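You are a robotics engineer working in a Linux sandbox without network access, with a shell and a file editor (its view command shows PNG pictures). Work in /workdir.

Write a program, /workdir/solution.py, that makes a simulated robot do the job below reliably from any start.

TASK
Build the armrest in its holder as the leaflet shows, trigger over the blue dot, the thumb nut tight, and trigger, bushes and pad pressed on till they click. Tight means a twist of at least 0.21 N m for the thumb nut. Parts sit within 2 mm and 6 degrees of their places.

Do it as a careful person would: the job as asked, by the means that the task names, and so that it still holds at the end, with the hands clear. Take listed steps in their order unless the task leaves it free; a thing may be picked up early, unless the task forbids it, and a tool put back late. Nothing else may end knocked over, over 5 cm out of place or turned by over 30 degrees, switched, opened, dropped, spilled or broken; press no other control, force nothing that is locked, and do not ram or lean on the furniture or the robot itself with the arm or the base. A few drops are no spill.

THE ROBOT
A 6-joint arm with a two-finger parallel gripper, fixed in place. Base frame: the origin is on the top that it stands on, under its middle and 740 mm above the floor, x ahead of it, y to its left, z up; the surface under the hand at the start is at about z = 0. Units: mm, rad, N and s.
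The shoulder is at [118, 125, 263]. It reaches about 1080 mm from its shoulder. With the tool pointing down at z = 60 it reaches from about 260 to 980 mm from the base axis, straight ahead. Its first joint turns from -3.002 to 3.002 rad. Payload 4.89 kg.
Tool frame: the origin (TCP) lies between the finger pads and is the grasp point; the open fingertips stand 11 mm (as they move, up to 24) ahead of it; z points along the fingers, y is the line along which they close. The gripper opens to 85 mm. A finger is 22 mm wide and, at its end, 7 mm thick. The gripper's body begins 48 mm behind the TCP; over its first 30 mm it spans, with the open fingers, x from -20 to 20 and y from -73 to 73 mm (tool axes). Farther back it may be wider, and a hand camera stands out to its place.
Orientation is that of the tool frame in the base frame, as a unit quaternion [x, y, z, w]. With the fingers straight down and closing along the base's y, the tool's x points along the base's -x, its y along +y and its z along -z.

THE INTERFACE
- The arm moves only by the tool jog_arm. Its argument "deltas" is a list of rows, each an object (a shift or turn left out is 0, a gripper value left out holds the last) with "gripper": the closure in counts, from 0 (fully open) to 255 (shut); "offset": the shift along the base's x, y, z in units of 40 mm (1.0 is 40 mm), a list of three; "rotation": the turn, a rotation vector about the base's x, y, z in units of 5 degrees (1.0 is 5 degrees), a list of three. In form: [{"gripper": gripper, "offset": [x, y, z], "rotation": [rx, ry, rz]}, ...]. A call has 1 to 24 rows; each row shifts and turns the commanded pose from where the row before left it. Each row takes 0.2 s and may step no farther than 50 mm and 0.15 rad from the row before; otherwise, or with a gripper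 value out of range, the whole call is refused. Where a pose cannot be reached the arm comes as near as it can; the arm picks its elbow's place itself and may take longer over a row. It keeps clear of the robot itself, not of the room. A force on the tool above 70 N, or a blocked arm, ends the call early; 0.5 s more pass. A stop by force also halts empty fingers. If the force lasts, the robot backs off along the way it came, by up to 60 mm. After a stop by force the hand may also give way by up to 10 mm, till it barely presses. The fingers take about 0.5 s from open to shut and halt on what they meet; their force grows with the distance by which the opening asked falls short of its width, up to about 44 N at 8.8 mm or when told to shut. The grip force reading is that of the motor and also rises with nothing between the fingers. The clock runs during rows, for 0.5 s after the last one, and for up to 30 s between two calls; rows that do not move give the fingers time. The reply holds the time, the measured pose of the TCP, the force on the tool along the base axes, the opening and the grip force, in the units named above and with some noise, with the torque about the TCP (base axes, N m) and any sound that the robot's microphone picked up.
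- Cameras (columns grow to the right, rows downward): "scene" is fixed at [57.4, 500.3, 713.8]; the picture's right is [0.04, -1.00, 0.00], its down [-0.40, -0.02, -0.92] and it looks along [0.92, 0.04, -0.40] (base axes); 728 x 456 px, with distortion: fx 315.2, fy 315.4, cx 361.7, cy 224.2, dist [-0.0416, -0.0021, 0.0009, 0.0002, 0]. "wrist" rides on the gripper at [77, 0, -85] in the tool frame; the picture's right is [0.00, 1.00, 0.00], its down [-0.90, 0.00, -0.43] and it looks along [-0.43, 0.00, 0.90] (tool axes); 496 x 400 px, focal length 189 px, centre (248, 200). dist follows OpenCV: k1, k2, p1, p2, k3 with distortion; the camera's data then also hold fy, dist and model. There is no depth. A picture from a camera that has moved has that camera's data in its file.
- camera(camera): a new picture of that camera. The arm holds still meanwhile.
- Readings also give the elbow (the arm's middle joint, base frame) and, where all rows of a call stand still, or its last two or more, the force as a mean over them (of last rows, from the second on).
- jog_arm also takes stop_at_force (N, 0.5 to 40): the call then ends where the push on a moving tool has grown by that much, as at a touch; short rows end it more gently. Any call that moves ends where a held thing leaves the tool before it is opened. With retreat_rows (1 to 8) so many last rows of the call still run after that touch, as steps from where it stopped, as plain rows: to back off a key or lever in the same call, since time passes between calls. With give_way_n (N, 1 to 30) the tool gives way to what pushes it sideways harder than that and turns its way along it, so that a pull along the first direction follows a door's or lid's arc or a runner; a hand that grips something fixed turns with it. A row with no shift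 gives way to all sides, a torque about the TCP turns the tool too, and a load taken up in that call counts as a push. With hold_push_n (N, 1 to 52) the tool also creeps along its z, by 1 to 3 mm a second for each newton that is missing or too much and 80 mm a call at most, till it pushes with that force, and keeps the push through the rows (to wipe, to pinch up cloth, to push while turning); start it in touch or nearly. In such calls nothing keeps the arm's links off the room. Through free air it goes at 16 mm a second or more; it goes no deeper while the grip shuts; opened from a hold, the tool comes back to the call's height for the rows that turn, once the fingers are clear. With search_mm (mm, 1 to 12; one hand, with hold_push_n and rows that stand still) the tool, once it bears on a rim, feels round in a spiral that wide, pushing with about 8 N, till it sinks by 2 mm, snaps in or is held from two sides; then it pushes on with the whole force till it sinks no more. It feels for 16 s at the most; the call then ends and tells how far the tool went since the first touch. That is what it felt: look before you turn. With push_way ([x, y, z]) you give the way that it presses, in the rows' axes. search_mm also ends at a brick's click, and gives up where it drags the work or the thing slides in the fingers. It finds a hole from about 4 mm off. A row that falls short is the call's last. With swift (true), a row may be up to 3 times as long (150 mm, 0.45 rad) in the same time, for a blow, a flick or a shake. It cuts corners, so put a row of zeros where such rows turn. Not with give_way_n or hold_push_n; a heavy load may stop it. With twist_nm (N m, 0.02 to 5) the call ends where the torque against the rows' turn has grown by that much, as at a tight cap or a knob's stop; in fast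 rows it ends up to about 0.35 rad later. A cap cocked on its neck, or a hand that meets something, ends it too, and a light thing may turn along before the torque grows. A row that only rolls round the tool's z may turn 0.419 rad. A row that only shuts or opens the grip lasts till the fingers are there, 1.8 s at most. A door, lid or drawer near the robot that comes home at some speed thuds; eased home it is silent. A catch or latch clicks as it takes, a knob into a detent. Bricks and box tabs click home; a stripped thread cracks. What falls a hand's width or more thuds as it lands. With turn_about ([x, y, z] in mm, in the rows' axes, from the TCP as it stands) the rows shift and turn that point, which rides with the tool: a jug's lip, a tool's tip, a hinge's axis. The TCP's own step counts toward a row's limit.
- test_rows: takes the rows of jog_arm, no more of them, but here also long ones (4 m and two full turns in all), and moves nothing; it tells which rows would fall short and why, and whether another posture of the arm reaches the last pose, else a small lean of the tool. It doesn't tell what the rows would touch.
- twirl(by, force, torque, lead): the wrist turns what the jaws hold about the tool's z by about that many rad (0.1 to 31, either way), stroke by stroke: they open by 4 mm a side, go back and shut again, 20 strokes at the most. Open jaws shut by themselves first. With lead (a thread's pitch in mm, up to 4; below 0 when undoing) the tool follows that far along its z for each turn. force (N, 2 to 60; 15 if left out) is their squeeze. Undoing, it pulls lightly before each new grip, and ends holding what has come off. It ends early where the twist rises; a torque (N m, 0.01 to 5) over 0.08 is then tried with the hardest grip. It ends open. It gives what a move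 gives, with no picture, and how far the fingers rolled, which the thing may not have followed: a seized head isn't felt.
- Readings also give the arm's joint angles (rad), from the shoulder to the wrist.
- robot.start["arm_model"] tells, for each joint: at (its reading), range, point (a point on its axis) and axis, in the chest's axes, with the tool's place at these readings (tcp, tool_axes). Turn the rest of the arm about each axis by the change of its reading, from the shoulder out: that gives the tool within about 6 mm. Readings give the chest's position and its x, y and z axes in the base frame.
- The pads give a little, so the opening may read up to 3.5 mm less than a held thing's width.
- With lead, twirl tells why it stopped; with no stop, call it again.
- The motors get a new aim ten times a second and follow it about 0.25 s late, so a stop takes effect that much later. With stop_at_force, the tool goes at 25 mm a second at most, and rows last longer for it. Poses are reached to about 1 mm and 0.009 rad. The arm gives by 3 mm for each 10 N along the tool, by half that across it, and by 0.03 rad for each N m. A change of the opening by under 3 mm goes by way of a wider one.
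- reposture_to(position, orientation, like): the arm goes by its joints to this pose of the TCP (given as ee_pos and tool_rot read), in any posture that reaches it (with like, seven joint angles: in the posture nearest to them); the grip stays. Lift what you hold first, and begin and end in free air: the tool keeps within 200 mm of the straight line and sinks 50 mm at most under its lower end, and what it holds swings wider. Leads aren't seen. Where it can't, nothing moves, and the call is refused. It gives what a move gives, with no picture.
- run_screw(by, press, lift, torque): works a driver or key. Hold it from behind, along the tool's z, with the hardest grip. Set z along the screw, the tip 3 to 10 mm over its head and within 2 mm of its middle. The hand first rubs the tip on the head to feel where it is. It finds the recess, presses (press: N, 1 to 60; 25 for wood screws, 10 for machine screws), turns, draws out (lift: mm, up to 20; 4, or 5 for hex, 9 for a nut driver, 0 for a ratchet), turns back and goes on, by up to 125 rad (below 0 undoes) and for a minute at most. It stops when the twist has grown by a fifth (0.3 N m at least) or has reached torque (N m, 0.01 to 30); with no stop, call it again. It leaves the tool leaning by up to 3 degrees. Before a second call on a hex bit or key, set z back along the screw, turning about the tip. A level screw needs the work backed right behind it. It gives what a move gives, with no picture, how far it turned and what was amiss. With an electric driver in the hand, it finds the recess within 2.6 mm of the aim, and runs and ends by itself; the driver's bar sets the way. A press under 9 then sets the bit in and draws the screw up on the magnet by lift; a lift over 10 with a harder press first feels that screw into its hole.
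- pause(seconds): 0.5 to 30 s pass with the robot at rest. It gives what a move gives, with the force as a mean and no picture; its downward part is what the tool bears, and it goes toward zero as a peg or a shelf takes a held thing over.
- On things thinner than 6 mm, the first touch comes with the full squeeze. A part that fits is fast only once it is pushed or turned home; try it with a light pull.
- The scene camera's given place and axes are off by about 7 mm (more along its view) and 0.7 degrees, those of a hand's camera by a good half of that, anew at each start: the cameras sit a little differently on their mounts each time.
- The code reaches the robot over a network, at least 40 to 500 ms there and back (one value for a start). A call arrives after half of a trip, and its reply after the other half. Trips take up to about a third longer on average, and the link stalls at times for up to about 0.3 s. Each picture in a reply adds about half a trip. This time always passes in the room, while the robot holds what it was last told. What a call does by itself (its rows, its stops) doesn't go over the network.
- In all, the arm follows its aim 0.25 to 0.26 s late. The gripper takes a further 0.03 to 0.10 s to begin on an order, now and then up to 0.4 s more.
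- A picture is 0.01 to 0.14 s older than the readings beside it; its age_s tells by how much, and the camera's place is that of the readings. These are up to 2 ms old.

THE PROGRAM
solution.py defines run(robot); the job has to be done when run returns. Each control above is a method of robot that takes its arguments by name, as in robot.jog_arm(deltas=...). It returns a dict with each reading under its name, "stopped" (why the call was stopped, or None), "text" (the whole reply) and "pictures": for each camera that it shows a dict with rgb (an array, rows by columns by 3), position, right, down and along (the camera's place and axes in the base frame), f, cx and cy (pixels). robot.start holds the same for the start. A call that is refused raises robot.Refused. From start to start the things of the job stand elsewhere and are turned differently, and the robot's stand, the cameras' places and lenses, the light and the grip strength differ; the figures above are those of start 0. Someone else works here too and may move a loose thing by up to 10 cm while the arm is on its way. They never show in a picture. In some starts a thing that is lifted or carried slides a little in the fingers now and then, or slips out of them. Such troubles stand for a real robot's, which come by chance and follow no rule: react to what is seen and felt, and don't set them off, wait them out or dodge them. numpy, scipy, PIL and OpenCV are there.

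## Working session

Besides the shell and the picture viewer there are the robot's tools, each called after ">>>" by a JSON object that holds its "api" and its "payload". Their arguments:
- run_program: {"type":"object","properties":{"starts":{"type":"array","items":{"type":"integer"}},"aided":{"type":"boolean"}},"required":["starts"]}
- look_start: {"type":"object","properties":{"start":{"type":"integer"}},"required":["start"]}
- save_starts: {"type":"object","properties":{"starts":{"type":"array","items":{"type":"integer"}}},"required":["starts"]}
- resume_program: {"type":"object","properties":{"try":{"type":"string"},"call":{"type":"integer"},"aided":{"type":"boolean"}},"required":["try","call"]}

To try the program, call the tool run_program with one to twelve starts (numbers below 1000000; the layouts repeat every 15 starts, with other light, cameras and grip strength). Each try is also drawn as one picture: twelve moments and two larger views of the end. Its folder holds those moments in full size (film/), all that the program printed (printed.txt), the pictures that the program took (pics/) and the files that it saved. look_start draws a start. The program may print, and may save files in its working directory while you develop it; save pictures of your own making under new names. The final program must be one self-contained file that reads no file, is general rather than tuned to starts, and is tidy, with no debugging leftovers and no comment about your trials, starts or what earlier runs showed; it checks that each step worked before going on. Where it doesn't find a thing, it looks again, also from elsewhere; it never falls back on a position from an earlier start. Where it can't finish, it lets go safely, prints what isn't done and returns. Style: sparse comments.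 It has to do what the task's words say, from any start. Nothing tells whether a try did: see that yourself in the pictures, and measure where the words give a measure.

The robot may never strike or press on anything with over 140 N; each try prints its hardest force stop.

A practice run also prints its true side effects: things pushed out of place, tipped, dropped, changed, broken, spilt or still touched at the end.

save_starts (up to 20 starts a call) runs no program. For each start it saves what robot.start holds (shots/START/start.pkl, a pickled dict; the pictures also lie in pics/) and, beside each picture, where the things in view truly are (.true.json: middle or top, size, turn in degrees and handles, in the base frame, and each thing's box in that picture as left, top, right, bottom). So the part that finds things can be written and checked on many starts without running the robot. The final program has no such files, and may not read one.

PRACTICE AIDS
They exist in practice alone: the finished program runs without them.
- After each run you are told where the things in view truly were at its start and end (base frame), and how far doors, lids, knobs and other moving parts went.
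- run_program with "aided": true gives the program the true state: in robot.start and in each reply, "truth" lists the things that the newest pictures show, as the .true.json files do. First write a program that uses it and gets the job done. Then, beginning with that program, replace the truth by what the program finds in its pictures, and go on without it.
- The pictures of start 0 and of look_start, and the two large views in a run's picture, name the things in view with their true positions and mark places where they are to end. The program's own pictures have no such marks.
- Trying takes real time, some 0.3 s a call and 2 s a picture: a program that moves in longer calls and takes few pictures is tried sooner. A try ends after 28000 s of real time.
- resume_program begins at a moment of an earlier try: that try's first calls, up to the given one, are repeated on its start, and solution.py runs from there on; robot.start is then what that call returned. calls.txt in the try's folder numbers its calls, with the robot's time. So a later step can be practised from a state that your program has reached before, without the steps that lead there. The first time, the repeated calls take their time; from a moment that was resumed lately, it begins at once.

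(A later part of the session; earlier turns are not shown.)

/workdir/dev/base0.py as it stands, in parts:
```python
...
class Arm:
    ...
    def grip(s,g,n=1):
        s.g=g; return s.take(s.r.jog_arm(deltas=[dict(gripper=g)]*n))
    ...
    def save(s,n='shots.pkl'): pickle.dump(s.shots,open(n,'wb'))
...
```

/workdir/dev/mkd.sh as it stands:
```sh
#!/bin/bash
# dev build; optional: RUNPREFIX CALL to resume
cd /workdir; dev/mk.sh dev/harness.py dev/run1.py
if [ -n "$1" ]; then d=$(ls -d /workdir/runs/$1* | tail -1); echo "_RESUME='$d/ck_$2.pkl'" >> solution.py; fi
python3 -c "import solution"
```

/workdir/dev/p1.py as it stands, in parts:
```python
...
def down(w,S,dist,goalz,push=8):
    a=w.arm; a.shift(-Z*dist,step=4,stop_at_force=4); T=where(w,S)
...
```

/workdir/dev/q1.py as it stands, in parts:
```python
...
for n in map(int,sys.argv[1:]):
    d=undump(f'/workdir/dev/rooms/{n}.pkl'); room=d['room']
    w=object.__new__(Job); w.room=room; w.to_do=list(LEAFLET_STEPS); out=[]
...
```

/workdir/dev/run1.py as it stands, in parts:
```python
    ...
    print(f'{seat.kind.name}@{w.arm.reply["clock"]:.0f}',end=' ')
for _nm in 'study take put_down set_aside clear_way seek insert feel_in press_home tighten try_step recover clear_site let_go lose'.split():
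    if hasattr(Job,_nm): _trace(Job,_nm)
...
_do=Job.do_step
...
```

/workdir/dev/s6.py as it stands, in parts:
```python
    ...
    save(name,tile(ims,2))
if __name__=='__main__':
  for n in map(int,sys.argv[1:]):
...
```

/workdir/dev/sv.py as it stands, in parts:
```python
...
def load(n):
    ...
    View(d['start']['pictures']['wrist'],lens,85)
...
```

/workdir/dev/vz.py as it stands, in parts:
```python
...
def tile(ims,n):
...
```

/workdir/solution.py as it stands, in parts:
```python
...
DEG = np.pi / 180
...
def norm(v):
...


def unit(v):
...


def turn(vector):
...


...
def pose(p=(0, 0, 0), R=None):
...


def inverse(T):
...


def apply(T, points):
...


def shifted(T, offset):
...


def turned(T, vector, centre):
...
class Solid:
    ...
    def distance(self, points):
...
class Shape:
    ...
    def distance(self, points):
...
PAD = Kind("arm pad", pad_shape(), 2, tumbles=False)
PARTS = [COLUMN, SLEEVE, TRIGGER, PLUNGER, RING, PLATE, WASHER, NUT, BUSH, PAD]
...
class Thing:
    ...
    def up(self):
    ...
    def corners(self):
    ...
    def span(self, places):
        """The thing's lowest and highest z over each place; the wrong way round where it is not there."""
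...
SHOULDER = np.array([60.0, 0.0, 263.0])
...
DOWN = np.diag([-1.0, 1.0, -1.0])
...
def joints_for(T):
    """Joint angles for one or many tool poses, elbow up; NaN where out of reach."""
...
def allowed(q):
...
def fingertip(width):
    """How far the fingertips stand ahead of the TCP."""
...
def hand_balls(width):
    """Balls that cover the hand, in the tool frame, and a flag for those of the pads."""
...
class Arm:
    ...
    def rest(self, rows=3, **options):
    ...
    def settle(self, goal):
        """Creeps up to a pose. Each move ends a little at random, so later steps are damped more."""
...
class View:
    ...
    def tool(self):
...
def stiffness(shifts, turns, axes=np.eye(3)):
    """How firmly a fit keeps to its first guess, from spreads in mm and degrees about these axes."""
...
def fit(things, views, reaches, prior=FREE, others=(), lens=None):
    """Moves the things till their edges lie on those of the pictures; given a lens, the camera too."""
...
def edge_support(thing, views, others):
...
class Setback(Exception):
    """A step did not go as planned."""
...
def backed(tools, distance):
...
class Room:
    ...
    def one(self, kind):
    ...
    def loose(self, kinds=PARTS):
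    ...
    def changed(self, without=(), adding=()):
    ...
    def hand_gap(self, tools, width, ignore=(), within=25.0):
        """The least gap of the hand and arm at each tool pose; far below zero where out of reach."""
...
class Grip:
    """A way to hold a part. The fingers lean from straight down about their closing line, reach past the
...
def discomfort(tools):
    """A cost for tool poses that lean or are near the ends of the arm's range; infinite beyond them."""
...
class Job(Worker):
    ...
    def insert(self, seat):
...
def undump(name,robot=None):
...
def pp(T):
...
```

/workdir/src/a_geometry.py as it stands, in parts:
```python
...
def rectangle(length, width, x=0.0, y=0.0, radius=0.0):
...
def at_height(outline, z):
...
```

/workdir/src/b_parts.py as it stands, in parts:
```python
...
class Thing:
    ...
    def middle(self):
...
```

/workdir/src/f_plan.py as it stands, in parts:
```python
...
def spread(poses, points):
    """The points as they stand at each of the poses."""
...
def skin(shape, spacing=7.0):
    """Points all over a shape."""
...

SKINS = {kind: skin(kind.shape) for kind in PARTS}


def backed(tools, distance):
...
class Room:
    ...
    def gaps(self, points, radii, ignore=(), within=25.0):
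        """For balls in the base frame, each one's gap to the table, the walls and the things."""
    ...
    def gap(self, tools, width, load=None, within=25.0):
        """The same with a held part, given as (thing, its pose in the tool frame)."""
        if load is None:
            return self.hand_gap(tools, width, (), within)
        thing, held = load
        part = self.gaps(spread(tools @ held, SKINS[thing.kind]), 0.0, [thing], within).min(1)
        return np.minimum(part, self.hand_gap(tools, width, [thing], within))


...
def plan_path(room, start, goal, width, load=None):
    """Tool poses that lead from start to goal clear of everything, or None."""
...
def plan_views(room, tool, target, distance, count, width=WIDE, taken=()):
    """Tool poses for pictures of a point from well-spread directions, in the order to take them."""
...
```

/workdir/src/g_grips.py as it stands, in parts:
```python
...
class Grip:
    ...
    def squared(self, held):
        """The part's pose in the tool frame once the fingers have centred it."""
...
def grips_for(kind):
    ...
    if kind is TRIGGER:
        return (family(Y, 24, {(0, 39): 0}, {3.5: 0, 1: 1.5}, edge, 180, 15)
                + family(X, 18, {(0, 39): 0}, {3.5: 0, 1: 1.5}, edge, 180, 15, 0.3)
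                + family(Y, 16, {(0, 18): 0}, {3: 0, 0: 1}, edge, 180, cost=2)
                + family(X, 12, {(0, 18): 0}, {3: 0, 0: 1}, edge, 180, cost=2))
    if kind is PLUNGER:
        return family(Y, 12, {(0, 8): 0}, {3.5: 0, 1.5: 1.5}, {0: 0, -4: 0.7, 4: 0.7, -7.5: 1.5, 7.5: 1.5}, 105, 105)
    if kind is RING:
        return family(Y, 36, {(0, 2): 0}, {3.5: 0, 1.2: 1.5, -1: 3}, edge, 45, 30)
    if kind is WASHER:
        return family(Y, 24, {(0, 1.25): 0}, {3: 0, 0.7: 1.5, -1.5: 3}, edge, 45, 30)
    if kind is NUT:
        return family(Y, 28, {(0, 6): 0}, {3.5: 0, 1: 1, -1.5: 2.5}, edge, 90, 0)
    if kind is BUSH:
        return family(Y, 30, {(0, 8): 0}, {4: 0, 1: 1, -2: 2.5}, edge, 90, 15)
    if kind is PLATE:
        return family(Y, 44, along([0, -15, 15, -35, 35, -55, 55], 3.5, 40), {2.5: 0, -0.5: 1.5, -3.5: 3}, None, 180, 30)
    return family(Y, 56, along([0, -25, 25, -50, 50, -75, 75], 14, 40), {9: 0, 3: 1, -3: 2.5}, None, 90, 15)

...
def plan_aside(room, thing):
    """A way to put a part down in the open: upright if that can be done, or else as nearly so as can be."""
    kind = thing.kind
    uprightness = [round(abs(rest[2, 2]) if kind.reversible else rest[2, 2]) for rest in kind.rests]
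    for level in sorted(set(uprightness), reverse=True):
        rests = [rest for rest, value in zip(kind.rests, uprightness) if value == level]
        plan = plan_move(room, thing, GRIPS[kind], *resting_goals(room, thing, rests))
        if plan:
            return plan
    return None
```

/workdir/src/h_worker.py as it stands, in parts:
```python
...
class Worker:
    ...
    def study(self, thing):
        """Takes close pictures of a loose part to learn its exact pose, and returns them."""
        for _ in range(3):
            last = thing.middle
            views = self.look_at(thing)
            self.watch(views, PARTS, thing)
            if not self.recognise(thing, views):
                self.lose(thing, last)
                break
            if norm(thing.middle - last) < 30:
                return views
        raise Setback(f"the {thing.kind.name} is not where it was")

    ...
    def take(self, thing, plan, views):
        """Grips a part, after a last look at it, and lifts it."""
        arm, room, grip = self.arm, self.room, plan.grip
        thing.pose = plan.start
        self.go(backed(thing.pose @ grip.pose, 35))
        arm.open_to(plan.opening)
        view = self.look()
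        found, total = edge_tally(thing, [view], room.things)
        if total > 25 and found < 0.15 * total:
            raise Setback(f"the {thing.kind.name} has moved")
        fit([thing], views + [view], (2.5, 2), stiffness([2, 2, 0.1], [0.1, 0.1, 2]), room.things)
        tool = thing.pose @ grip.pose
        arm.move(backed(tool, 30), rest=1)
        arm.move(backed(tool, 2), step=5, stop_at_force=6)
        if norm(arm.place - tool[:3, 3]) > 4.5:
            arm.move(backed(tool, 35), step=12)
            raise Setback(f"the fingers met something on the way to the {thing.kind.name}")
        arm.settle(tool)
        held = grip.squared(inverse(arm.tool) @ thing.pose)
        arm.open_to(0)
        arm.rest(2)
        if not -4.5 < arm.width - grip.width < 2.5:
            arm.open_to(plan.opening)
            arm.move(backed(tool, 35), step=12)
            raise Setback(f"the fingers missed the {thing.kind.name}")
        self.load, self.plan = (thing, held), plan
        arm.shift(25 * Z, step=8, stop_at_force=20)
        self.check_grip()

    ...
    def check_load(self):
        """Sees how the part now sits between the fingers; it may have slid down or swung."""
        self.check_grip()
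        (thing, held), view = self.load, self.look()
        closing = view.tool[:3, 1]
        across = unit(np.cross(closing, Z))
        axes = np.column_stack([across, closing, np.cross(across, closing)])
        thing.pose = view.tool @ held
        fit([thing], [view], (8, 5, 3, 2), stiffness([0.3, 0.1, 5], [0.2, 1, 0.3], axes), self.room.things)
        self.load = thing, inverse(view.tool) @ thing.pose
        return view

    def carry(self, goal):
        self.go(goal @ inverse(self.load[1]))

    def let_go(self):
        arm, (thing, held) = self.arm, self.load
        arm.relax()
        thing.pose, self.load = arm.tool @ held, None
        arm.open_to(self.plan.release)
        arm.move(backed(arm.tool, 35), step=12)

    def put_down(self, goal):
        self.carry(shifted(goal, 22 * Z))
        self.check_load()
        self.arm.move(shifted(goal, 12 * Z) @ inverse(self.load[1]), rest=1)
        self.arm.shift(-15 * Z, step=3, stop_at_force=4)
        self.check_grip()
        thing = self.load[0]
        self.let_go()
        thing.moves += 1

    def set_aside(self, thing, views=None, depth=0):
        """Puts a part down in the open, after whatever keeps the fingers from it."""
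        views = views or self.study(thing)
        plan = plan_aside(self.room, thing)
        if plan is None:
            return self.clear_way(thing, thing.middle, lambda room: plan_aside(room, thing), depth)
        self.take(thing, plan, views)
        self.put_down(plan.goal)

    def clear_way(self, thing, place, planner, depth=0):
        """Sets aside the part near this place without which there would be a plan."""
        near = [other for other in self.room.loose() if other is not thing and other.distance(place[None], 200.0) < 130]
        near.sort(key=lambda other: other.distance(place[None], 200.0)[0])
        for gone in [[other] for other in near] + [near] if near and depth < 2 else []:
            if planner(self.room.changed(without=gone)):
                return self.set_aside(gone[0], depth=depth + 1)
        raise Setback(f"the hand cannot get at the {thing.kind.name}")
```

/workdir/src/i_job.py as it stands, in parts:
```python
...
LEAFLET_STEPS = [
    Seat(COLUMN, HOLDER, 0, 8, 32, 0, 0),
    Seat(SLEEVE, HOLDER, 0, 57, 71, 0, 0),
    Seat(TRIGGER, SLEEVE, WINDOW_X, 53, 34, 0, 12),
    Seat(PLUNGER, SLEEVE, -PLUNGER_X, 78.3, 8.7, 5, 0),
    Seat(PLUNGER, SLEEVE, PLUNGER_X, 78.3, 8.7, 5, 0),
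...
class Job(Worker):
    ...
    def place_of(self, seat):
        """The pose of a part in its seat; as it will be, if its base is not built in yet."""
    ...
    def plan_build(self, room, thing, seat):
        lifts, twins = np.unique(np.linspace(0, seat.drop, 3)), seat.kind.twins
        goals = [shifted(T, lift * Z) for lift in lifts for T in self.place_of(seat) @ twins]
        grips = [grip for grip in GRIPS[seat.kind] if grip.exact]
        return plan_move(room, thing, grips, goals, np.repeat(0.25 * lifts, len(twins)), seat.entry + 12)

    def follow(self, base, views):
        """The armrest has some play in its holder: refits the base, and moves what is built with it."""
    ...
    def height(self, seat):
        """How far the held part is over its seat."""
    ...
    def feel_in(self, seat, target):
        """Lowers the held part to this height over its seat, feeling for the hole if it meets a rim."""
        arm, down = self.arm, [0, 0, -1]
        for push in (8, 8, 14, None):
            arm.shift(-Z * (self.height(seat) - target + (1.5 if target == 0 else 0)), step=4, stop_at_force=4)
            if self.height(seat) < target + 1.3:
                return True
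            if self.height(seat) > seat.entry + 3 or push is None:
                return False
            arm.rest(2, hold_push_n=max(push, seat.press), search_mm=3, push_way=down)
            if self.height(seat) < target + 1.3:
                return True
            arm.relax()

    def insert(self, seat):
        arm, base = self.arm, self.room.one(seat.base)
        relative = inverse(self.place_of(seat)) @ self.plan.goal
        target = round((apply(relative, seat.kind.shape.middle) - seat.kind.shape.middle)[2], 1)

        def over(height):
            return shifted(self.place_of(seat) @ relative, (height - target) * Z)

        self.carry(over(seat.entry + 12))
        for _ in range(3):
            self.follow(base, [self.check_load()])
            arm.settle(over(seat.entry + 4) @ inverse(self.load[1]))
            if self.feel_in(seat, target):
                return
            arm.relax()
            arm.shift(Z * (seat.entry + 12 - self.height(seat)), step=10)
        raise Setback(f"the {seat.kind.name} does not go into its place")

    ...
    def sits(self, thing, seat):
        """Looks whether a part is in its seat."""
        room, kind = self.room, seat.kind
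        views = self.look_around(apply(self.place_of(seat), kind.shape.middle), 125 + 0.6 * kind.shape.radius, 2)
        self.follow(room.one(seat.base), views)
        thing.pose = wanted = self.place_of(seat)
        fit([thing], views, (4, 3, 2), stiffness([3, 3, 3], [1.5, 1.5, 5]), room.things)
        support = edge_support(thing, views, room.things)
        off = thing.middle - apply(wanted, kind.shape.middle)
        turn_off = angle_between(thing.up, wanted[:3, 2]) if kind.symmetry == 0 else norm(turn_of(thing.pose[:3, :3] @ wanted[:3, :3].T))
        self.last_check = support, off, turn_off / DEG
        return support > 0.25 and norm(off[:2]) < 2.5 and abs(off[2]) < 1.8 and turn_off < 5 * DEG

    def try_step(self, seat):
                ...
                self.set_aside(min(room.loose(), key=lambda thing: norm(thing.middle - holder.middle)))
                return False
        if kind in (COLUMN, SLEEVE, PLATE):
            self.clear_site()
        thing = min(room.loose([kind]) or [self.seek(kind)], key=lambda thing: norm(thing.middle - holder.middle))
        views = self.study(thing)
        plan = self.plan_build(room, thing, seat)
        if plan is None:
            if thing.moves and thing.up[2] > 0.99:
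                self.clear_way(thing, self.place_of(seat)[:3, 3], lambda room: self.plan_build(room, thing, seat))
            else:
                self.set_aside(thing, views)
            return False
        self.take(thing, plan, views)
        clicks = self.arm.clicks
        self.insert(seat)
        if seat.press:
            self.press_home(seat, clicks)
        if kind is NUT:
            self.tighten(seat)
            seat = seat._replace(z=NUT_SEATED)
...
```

View /workdir/v/a.png

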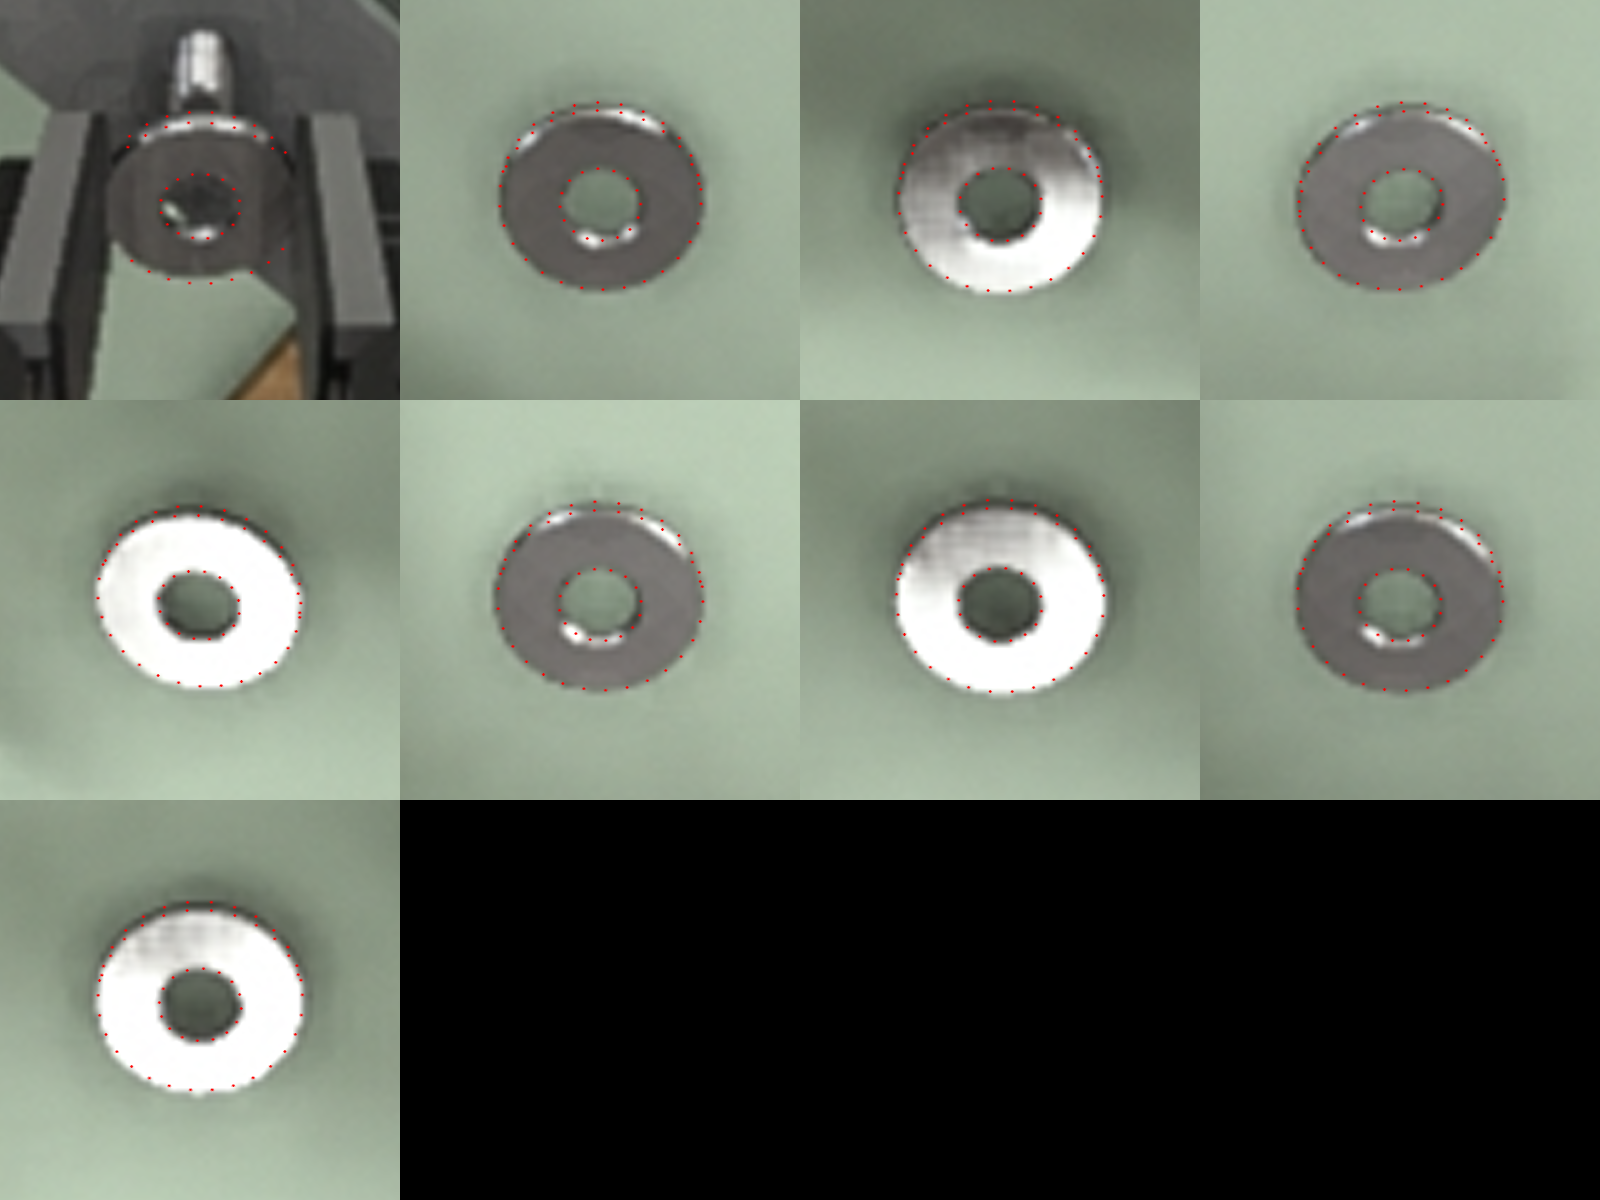

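```bash
cd /workdir && cat > dev/q2.py <<'EOF'
import sys,time; sys.path.insert(0,'/workdir')
import solution as S
from solution import *
S.log=lambda *a:None
for n in map(int,sys.argv[1:]):
    d=undump(f'/workdir/dev/rooms/{n}.pkl'); room=d['room']; t=room.one(PAD)
    room=room.changed(without=[o for o in room.loose() if o is not t])
    print('layout',n%15,pp(t.pose),[ (o.kind.name,pp(inverse(t.pose)@o.pose)) for o in room.things if o is not t and norm(o.middle-t.middle)<260])
    res=[]
    for x,lean,side,skew,depth in itertools.product((-90,-75,-50,-25,0,25,50,75,90),range(-90,91,15),range(-30,31,10),range(-30,31,10),(9,3)):
        g=Grip(PAD,[x,0,14],Y,56,lean,depth,0,0,False)
        P=turned(turned(g.pose,X*side*DEG,np.array([x,0,14.])),Z*skew*DEG,np.array([x,0,14.]))
        for tw in PAD.twins: res.append(((x,lean,side,skew,depth),t.pose@tw@P))
    T=np.array([r[1] for r in res]); c=np.maximum.reduce([discomfort(T),discomfort(shifted(T,25*Z)),discomfort(backed(T,35))])
    ok=np.flatnonzero(np.isfinite(c)); ok=ok[room.hand_gap(T[ok],85,[],2.)>0.3] if len(ok) else ok; ok=ok[room.hand_gap(T[ok],56,[t],2.)>0.3] if len(ok) else ok
    best={}
    for k in ok:
        x,lean,side,skew,depth=res[k][0]; key=(abs(side),abs(skew))
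        if key not in best or c[k]<best[key][0]: best[key]=(round(c[k],1),res[k][0],round(joints_for(T[k])[2],2))
    for k in sorted(best)[:9]: print('  ',k,*best[k])
EOF
python3 dev/q2.py 16 17 19 25 21 | sed 's/np.float64//g'; grep -h "joints allow" -r runs/023_start38/calls.txt | head -3; python3 - <<'EOF'
import pickle
d=pickle.load(open('/workdir/shots/0/start.pkl','rb')); print(d['arm_model']); print(d['text'])
EOF
```

```text
layout 1 [1082.04, -22.28, 8.0] up[0.0, 0.0]+ yaw119.0 [('sleeve board', '[45.2, -9.0, -8.0] up[-0.0, -0.0]+ yaw57.2')]
   (0, 10) 1.9 (-90, -30, 0, 10, 3) 0.3
   (0, 20) 1.4 (-90, -30, 0, 20, 3) 0.49
   (0, 30) 1.4 (-50, -30, 0, 30, 3) 0.47
layout 2 [1076.89, 292.61, 5.66] up[2.3, 8.1]+ yaw139.0 [('sleeve board', '[-56.02, 135.89, -27.63] up[-3.7, 7.6]+ yaw38.6')]
   (10, 20) 2.5 (-90, -45, 10, 20, 3) 0.38
   (10, 30) 1.8 (-90, -30, 10, 30, 3) 0.29
   (20, 20) 2.3 (-50, -30, 20, 20, 3) 0.2
   (20, 30) 2.0 (-50, -30, 20, 30, 3) 0.28
layout 4 [1011.31, -411.45, 6.1] up[4.9, 2.8]+ yaw68.4 [('sleeve board', '[-164.56, -13.42, -17.91] up[-4.4, 3.5]+ yaw74.2'), ('holder', '[-71.15, 244.54, -26.73] up[-4.4, 3.5]+ yaw-113.4')]
layout 10 [1030.66, 222.5, 8.01] up[4.3, 5.9]+ yaw-79.2 [('sleeve board', '[137.47, 30.52, -17.32] up[5.0, -5.3]+ yaw-90.8')]
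   (10, 30) 2.0 (25, -30, -10, -30, 3) 0.18
   (20, 10) 2.2 (-50, 30, 20, -10, 3) 0.19
   (20, 20) 1.5 (50, -30, -20, -20, 3) 0.43
   (20, 30) 1.4 (-25, -15, -20, -30, 3) 0.3
   (30, 0) 1.3 (25, 0, -30, 0, 3) 0.48
   (30, 10) 1.2 (90, 0, 30, 10, 3) 0.5
   (30, 20) 1.1 (-25, 0, 30, 20, 3) 0.46
   (30, 30) 1.3 (-25, 0, 30, 30, 3) 0.38
layout 6 [1014.0, 413.46, 6.47] up[1.9, 4.0]+ yaw65.5 [('sleeve board', '[-122.96, -85.41, -15.97] up[-4.4, 0.0]+ yaw126.8')]
   (0, 0) 1.2 (-90, -30, 0, 0, 9) 0.45
   (0, 10) 1.2 (-75, -30, 0, -10, 3) 0.51
   (0, 20) 1.2 (-75, -30, 0, -20, 3) 0.6
   (0, 30) 1.2 (-50, -30, 0, -30, 3) 0.49
   (10, 0) 1.0 (-90, -15, -10, 0, 3) 0.35
   (10, 10) 0.9 (-90, -15, -10, -10, 3) 0.37
   (10, 20) 1.0 (-90, -15, -10, -20, 3) 0.35
   (10, 30) 1.1 (-90, -15, -10, -30, 3) 0.3
   (20, 0) 1.5 (-50, -30, -20, 0, 3) 0.63
{'at': [-0.43179, 0.09617, 0.0, 1.74079, 1.83696, 1.5708, -0.43179], 'range': [[-2.96706, 2.96706], [-1.65806, 1.95477], [0.0, 0.0], [0.03491, 2.86234], [-1.15192, 4.76475], [-2.96706, 2.96706], [-3.05433, 3.05433]], 'point': [[60.0, 0.0, 0.0], [117.8, 125.3, 0.0], [117.8, 125.3, 0.0], [100.0, -10.7, 423.1], [443.4, -169.0, 320.0], [496.6, -53.6, 320.0], [587.4, -95.5, 220.0]], 'axis': [[0.0, 0.0, 1.0], [0.4185, 0.9082, 0.0], [0.0, 0.0, 0.0], [0.4185, 0.9082, 0.0], [-0.4185, -0.9082, 0.0], [-0.9082, 0.4185, 0.0], [0.0001, 0.0, -1.0]], 'slides': [False, False, False, False, False, False, False], 'tcp': [587.4, -95.5, 77.9], 'tool_axes': [[-1.0, 0.0, -0.0001], [0.0, 1.0, 0.0], [0.0001, 0.0, -1.0]]}
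clock: 0.0
ee_pos: [587.2, -95.5, 340.8]
tool_rot: [0.0, 1.0, 0.0, 0.0]
ft_force: [-0.2, -0.4, -0.4]
torque: [0.02, 0.03, -0.01]
width: 85.3
grasp_force: 0.0
joint angles: [-0.431, 0.096, 0.0, 1.74, 1.838, 1.571, -0.431]
elbow: [100.6, -12.4, 684.0]
chest position: [0.1, 0.1, 263.1]
chest axes: [[1.0, 0.0, 0.0], [0.0, 1.0, 0.0], [0.0, 0.0, 1.0]]
```

```bash
cd /workdir && python3 - <<'EOF'
def sub(f,a,b):
    s=open('src/'+f).read(); assert s.count(a)==1,(f,a,s.count(a)); open('src/'+f,'w').write(s.replace(a,b))
sub('f_plan.py','''        """The same with a held part, given as (thing, its pose in the tool frame)."""
        if load is None:
            return self.hand_gap(tools, width, (), within)
        thing, held = load
        part = self.gaps(spread(tools @ held, SKINS[thing.kind]), 0.0, [thing], within).min(1)
''','''        """The same with a held part, given as (thing, its pose in the tool frame), which may slide down."""
        if load is None:
            return self.hand_gap(tools, width, (), within)
        thing, held = load
        points = spread(tools @ held, SKINS[thing.kind])
        part = self.gaps(np.hstack([points, points - SLIDE * Z]), 0.0, [thing], within).min(1)
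''')
sub('f_plan.py','''SKINS = {kind: skin(kind.shape) for kind in PARTS}
''','''SKINS = {kind: skin(kind.shape) for kind in PARTS}
SLIDE, HOVER = 12.0, 25.0
''')
sub('g_grips.py','{3.5: 0, 1.2: 1.5, -1: 3}, edge, 45, 30)','{9: 0, 3.5: 1, 1.2: 2.5, -1: 4}, edge, 45, 30)')
sub('g_grips.py','{3: 0, 0.7: 1.5, -1.5: 3}, edge, 45, 30)','{7: 0, 3: 1, 0.7: 2.5, -1.5: 4}, edge, 45, 30)')
s=open('src/g_grips.py').read()
s+='''

def plan_drag(room, thing):
    """Two tool poses between which the shut fingers hook a part's far side and draw it nearer; or None."""
    outward, points = unit((thing.middle - SHOULDER) * [1, 1, 0]), apply(thing.pose, SKINS[thing.kind])
    tools, strokes, costs = [], [], []
    for share, veer, lean, roll in itertools.product((-0.75, -0.5, 0, 0.5, 0.75), range(-40, 41, 20),
                                                     range(15, 56, 10), range(0, 360, 90)):
        spot = apply(thing.pose, thing.shape.middle + share * thing.shape.high[0] * X)
        out = turn(Z * veer * DEG) @ outward
        R = turn(np.cross(out, Z) * lean * DEG) @ np.column_stack([-out, np.cross(Z, out), -Z]) @ turn(Z * roll * DEG)
        tip = np.r_[spot[:2], 0.6 * np.clip(thing.span(spot[None])[1][0], 10, 45) + 4]
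        line = np.array([pose(tip + out * d - R[:, 2] * fingertip(0), R) for d in range(0, 90, 3)])
        centres, radii, _ = hand_balls(0)
        clear = (thing.distance(spread(line, centres[radii < 5]).reshape(-1, 3)).reshape(len(line), -1)
                 - radii[radii < 5]).min(1) > 3
        if clear.any() and not clear[0] and allowed(joints_for(line[clear.argmax()])):
            near = points[norm(points - spot) < 70]
            room_for = [d for d in (50, 80, 110) if room.gaps(near - out * d + 14 * Z, 0.0, [thing]).min() > 0]
            stroke = max([d for k, d in enumerate(room_for) if d == (50, 80, 110)[k]], default=0)
            tools.append(line[clear.argmax()])
            strokes.append(-out * stroke)
            costs.append(discomfort(tools[-1]) + abs(veer) / 40 - stroke / 30 - 2 * abs(share) + 100 * (not stroke))
    for k in np.argsort(costs)[:60]:
        way = np.array([backed(tools[k], 35)] + [shifted(tools[k], t * strokes[k]) for t in np.linspace(0, 1, 8)])
        if costs[k] < 50 and room.hand_gap(way, 0.0, [thing]).min() > 2:
            return way[1], way[-1]
    return None
'''
open('src/g_grips.py','w').write(s)

sub('h_worker.py','''        arm.settle(tool)
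        held = grip.squared(inverse(arm.tool) @ thing.pose)
        arm.open_to(0)
        arm.rest(2)
''','''        arm.settle(tool)
        if np.ptp(thing.corners[:, 2]) < 5 and room.hand_gap(tool[None], grip.width, [thing])[0] < 1.5:
            arm.open_to(grip.width + 6)
            arm.rest(4, hold_push_n=4)
        held = grip.squared(inverse(arm.tool) @ thing.pose)
        arm.open_to(0)
        arm.rest(2)
''')
sub('h_worker.py','''        thing.pose = view.tool @ held
        fit([thing], [view], (8, 5, 3, 2), stiffness([0.3, 0.1, 5], [0.2, 1, 0.3], axes), self.room.things)
        self.load = thing, inverse(view.tool) @ thing.pose
        return view
''','''        first, found = view.tool @ held, []
        pivot = apply(first, self.plan.grip.point)

        def attempt(slide, swing, shifts, turns):
            thing.pose = shifted(turned(first, closing * swing * DEG, pivot), -Z * slide)
            fit([thing], [view], (4, 3, 2), stiffness(shifts, turns, axes), self.room.things)
            doubt = 0.06 * (shifts[2] > 1) + 0.003 * abs(slide) + 0.002 * abs(swing)
            found.append((edge_support(thing, [view], self.room.things) - doubt, thing.pose))

        attempt(0, 0, [0.3, 0.1, 0.3], [0.2, 1, 0.3])
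        for slide in (-4, 3, 7, 11, 16):
            attempt(slide, 0, [0.3, 0.1, 3], [0.2, 1, 0.3])
        if max(merit for merit, _ in found) < 0.36:
            for slide, swing in itertools.product((0, 6, 13), (-50, -35, -22, -12, -5, 5, 12, 22, 35, 50)):
                attempt(slide, swing, [2, 0.1, 3], [0.2, 5, 0.3])
        thing.pose = max(found, key=lambda entry: entry[0])[1]
        self.load = thing, inverse(view.tool) @ thing.pose
        return view
''')
sub('h_worker.py','''    def carry(self, goal):
        self.go(goal @ inverse(self.load[1]))
''','''    def carry(self, goal):
        """Brings the held part to a pose, and returns a picture of it there."""
        for _ in range(3):
            self.go(goal @ inverse(self.load[1]))
            view = self.check_load()
            if norm((self.load[0].corners - apply(goal, self.load[0].shape.corners))[:, :2]).max() < 8:
                break
        return view
''')
sub('h_worker.py','''        self.carry(shifted(goal, 22 * Z))
        self.check_load()
''','''        self.carry(shifted(goal, HOVER * Z))
''')
sub('h_worker.py','''        if plan is None:
            return self.clear_way(thing, thing.middle, lambda room: plan_aside(room, thing), depth)
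        self.take(thing, plan, views)
        self.put_down(plan.goal)
''','''        if plan:
            self.take(thing, plan, views)
            self.put_down(plan.goal)
        elif not self.clear_way(thing, thing.middle, lambda room: plan_aside(room, thing), depth):
            self.drag(thing)

    def drag(self, thing):
        arm, ends = self.arm, plan_drag(self.room, thing)
        if ends is None:
            raise Setback(f"the hand cannot get at the {thing.kind.name}")
        arm.open_to(0)
        self.go(backed(ends[0], 35))
        arm.move(ends[0], step=5, stop_at_force=6)
        arm.move(ends[1], step=5, stop_at_force=25)
        thing.pose = shifted(thing.pose, 0.5 * (arm.place - ends[0][:3, 3]) * [1, 1, 0])
        arm.shift(0.1 * (ends[0] - ends[1])[:3, 3] + 45 * Z, step=12)
''')
sub('h_worker.py','''        """Sets aside the part near this place without which there would be a plan."""''','''        """Sets aside the part near this place without which there would be a plan, if there is one."""''')
sub('h_worker.py','''                return self.set_aside(gone[0], depth=depth + 1)
        raise Setback(f"the hand cannot get at the {thing.kind.name}")
''','''                self.set_aside(gone[0], depth=depth + 1)
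                return True
        return False
''')
sub('i_job.py','np.repeat(0.25 * lifts, len(twins)), seat.entry + 12)','np.repeat(0.12 * lifts, len(twins)), seat.entry + HOVER)')
sub('i_job.py','''        for push in (8, 8, 14, None):
            arm.shift(-Z * (self.height(seat) - target + (1.5 if target == 0 else 0)), step=4, stop_at_force=4)
            if self.height(seat) < target + 1.3:
                return True
            if self.height(seat) > seat.entry + 3 or push is None:
                return False
            arm.rest(2, hold_push_n=max(push, seat.press), search_mm=3, push_way=down)
            if self.height(seat) < target + 1.3:
                return True
            arm.relax()
''','''        enough = seat.drop + 2.5
        for push in (8, 14, None):
            arm.shift(-Z * (self.height(seat) - target + (0 if target else 2)), step=4, stop_at_force=4)
            if enough < self.height(seat) < seat.entry - 3:
                self.check_load()
            if self.height(seat) < enough:
                return True
            if self.height(seat) > seat.entry + 3 or push is None:
                return False
            arm.rest(2, hold_push_n=max(push, seat.press), search_mm=3, push_way=down)
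            if self.height(seat) < enough:
                return True
            arm.relax()
''')
sub('i_job.py','''        self.carry(over(seat.entry + 12))
        for _ in range(3):
            self.follow(base, [self.check_load()])
            arm.settle(over(seat.entry + 4) @ inverse(self.load[1]))
            if self.feel_in(seat, target):
                return
            arm.relax()
            arm.shift(Z * (seat.entry + 12 - self.height(seat)), step=10)
''','''        for _ in range(3):
            self.follow(base, [self.carry(over(seat.entry + HOVER))])
            arm.move(over(seat.entry + 9) @ inverse(self.load[1]), step=10, rest=1)
            self.follow(base, [self.check_load()])
            arm.settle(over(seat.entry + 5) @ inverse(self.load[1]))
            if self.feel_in(seat, target):
                return
            arm.relax()
            arm.shift(Z * (seat.entry + HOVER - self.height(seat)), step=10)
''')
sub('i_job.py','support > 0.25 and','support > 0.33 and')
sub('i_job.py','''            if thing.moves and thing.up[2] > 0.99:
                self.clear_way(thing, self.place_of(seat)[:3, 3], lambda room: self.plan_build(room, thing, seat))
            else:
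                self.set_aside(thing, views)
''','''            place = self.place_of(seat)[:3, 3]
            if not (thing.moves and self.clear_way(thing, place, lambda room: self.plan_build(room, thing, seat))):
                self.set_aside(thing, views)
''')
EOF
sed -i "s/for _nm in 'study take/for _nm in 'drag study take/" dev/run1.py
cat > dev/q3.py <<'EOF'
# dry run of the planning logic
import sys,time; sys.path.insert(0,'/workdir')
import solution as S
from solution import *
S.log=lambda *a:None
class FA:
    def __init__(s): s.tool=pose([550,0,300],DOWN); s.width=85.; s.clicks=0; s.counts=0; s.stopped=None
    place=property(lambda s:s.tool[:3,3])
    def relax(s): pass
    def open_to(s,w): s.width=w
    def move(s,T,**k): s.tool=T
    def shift(s,d,**k): s.tool=shifted(s.tool,d)
class Dry(Job):
    def __init__(s,room): s.room=room; s.to_do=list(LEAFLET_STEPS); s.dot_seen=True; s.lost_at={}; s.arm=FA(); s.load=None; s.out=[]
    def go(s,goal):
        if plan_path(s.room,s.arm.tool,goal,s.arm.width,s.load) is None: s.out.append('NOPATH')
        s.arm.tool=goal
    def study(s,t):
        s.arm.width=85.
        v=plan_views(s.room,s.arm.tool,t.middle,115+.6*t.shape.radius,2)
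        if len(v)<2: s.out.append('NOVIEW')
        for T in v: s.go(T)
        return [1]
    def take(s,t,plan,views):
        t.pose=plan.start; s.go(backed(t.pose@plan.grip.pose,35)); s.arm.tool=shifted(t.pose@plan.grip.pose,25*Z); s.arm.width=plan.grip.width; s.load=t,inverse(plan.grip.pose); s.plan=plan
    def put_down(s,goal):
        t=s.load[0]; s.go(shifted(goal,HOVER*Z)@inverse(s.load[1])); t.pose=goal; t.moves+=1; s.out.append(f'aside({t.kind.name} c{s.plan.cost:.0f})'); s.load=None; s.arm.tool=backed(goal@s.plan.grip.pose,35)
    def insert(s,seat):
        s.go(shifted(s.plan.goal,(seat.entry+HOVER)*Z)@inverse(s.load[1])); s.out.append(f'{seat.kind.name[:7]}:{s.plan.cost:.0f}'); s.arm.tool=backed(s.plan.goal@s.plan.grip.pose,35)
    def press_home(s,*a): pass
    def let_go(s): s.load=None
    def tighten(s,seat): s.load=None
    def sits(s,t,seat): t.pose=s.place_of(seat); return True
    def recover(s): s.out.append('SETBACK'); s.load=None
    def drag(s,t):
        t0=time.time(); e=plan_drag(s.room,t)
        if e is None: raise Setback('no drag '+t.kind.name)
        s.arm.width=0.; s.go(backed(e[0],35)); d=e[1][:3,3]-e[0][:3,3]; s.arm.tool=shifted(e[1],45*Z)
        s.out.append(f'drag({t.kind.name} {d.round()} lean{np.degrees(np.arccos(-e[0][2,2])):.0f} elbow{joints_for(e[0])[2]:.2f} at{apply(inverse(t.pose),apply(e[0],Z*24)).round()} {time.time()-t0:.0f}s)'); t.pose=shifted(t.pose,d*.8)
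for n in map(int,sys.argv[1:]):
    w=Dry(undump(f'/workdir/dev/rooms/{n}.pkl')['room']); t0=time.time()
    while w.to_do:
        try: S._do(w,w.to_do[0])
        except Setback as e:
            w.out.append(f'FAIL {e}'); t=w.room.loose([w.to_do[0].kind])[0]; t.pose=w.place_of(w.to_do[0]); t.built_in=True
        w.to_do.pop(0)
    print(n%15,f'{time.time()-t0:.0f}s',' '.join(w.out),flush=True)
EOF
sed -i 's/for _ in range(10):\n            try/XX/' src/i_job.py; dev/mkd.sh
(timeout 560 python3 dev/q3.py 16 17 18 19 20 21 22 > /tmp/q1a.txt 2>&1 &  timeout 560 python3 dev/q3.py 23 24 25 26 27 28 29 > /tmp/q1b.txt 2>&1; wait); cat /tmp/q1a.txt /tmp/q1b.txt
```

```text
1 39s drag(arm pad [-50.   1.   0.] lean35 elbow0.41 at[ 54. -49.  18.] 4s) column:0 sleeve:4 aside(trigger c10) trigger:0 ball pl:1 ball pl:1 glide r:1 swivel :0 washer:1 thumb n:0 pad bus:0 pad bus:0 aside(arm pad c10) arm pad:0
2 64s aside(thumb nut c1) aside(sleeve c1) column:8 sleeve:1 trigger:0 ball pl:1 ball pl:1 glide r:1 swivel :0 washer:1 thumb n:0 pad bus:0 pad bus:0 SETBACK SETBACK SETBACK SETBACK SETBACK SETBACK SETBACK SETBACK SETBACK SETBACK FAIL no drag arm pad
3 19s aside(ball plunger c4) aside(ball plunger c1) aside(swivel plate c1) column:0 sleeve:1 trigger:1 ball pl:1 ball pl:1 glide r:1 swivel :0 washer:1 thumb n:0 aside(pad bush c4) pad bus:0 pad bus:0 arm pad:0
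4 154s SETBACK SETBACK SETBACK SETBACK SETBACK SETBACK SETBACK SETBACK SETBACK SETBACK FAIL no drag arm pad SETBACK SETBACK SETBACK SETBACK SETBACK SETBACK SETBACK SETBACK SETBACK SETBACK FAIL no drag arm pad trigger:0 ball pl:1 ball pl:1 glide r:1 SETBACK SETBACK SETBACK SETBACK SETBACK SETBACK SETBACK SETBACK SETBACK SETBACK FAIL no drag arm pad washer:1 aside(thumb nut c3) thumb n:0 pad bus:1 pad bus:0 SETBACK SETBACK SETBACK SETBACK SETBACK SETBACK SETBACK SETBACK SETBACK SETBACK FAIL no drag arm pad
5 13s aside(thumb nut c0) aside(arm pad c1) column:0 sleeve:1 trigger:0 ball pl:1 ball pl:1 glide r:1 swivel :1 washer:1 thumb n:0 pad bus:0 pad bus:0 arm pad:0
6 27s NOPATH column:8 sleeve:5 trigger:0 ball pl:1 ball pl:1 glide r:1 swivel :1 washer:1 thumb n:0 pad bus:1 pad bus:0 aside(arm pad c12) arm pad:0
7 20s aside(pad bush c0) column:0 sleeve:1 trigger:1 ball pl:1 ball pl:1 glide r:3 swivel :1 washer:1 thumb n:2 pad bus:0 pad bus:0 arm pad:0
8 29s column:0 sleeve:1 aside(trigger c3) trigger:0 ball pl:2 ball pl:1 glide r:1 swivel :0 washer:1 NOPATH thumb n:0 pad bus:0 pad bus:2 arm pad:1
9 50s aside(pad bush c1) aside(arm pad c9) column:0 sleeve:4 trigger:3 ball pl:1 ball pl:1 glide r:1 swivel :0 washer:1 thumb n:0 pad bus:0 pad bus:0 SETBACK SETBACK SETBACK SETBACK SETBACK SETBACK SETBACK SETBACK SETBACK SETBACK FAIL no drag arm pad
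10 67s aside(ball plunger c0) column:3 aside(sleeve c1) aside(sleeve c1) aside(sleeve c1) aside(sleeve c1) aside(sleeve c1) aside(sleeve c1) aside(sleeve c1) aside(sleeve c1) aside(sleeve c1) aside(sleeve c1) FAIL the sleeve does not sit right trigger:0 ball pl:1 ball pl:1 glide r:1 swivel :0 washer:1 thumb n:2 pad bus:0 pad bus:0 drag(arm pad [-109.   13.    0.] lean45 elbow0.21 at[-65.  54.  25.] 4s) drag(arm pad [-106.  -28.    0.] lean15 elbow0.47 at[-85.  44.  25.] 4s) arm pad:1
11 18s aside(pad bush c0) column:0 sleeve:1 trigger:3 ball pl:1 ball pl:1 glide r:1 swivel :0 washer:1 thumb n:0 pad bus:3 pad bus:0 aside(arm pad c5) arm pad:0
12 19s aside(arm pad c5) column:5 sleeve:1 trigger:0 ball pl:3 ball pl:1 glide r:1 swivel :0 washer:1 thumb n:0 pad bus:1 pad bus:0 arm pad:0
13 22s column:0 aside(sleeve c9) sleeve:1 trigger:3 ball pl:1 ball pl:1 glide r:1 swivel :0 washer:1 thumb n:4 pad bus:0 pad bus:1 arm pad:5
14 29s column:8 aside(sleeve c8) sleeve:1 trigger:0 ball pl:4 ball pl:2 glide r:1 swivel :0 washer:1 thumb n:0 pad bus:0 pad bus:0 arm pad:3
```

```bash
cd /workdir && cat > dev/q4.py <<'EOF'
import sys; a=sys.argv[1:]; sys.argv=sys.argv[:1]
from q3 import *
def mp(room,name):
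    im=np.full((700,1000,3),255,np.uint8); f=lambda P:np.round(np.c_[500-(P[:,1]-room.table.pose[1,3])*.7,350-(P[:,0]-room.table.pose[0,3])*.5]).astype(np.int32) if 0 else np.round(np.c_[500+(P[:,0]-room.table.pose[0,3])*.7,350-(P[:,1]-room.table.pose[1,3])*.7]).astype(np.int32)
    cv2.polylines(im,[f(apply(room.table.pose,at_height(rectangle(*2*room.table.half),0)))],True,(0,150,0))
    for t in room.things+[room.stand]:
        for s in t.shape.solids: cv2.polylines(im,[cv2.convexHull(f(apply(t.pose,s.corners)))],True,(255,0,0) if t.kind in PARTS else (90,90,90))
        cv2.putText(im,t.kind.name.split()[-1],tuple(f(t.middle[None])[0]),0,.4,(0,0,200))
    return im
if __name__=='__main__':
    from vz import *
    save('a',tile([cv2.resize(mp(undump(f'/workdir/dev/rooms/{n}.pkl')['room'],''),(800,560),interpolation=cv2.INTER_AREA) for n in a],2))
EOF
cd dev && python3 q4.py 17 19 24 25
```

```text
(no output)
```

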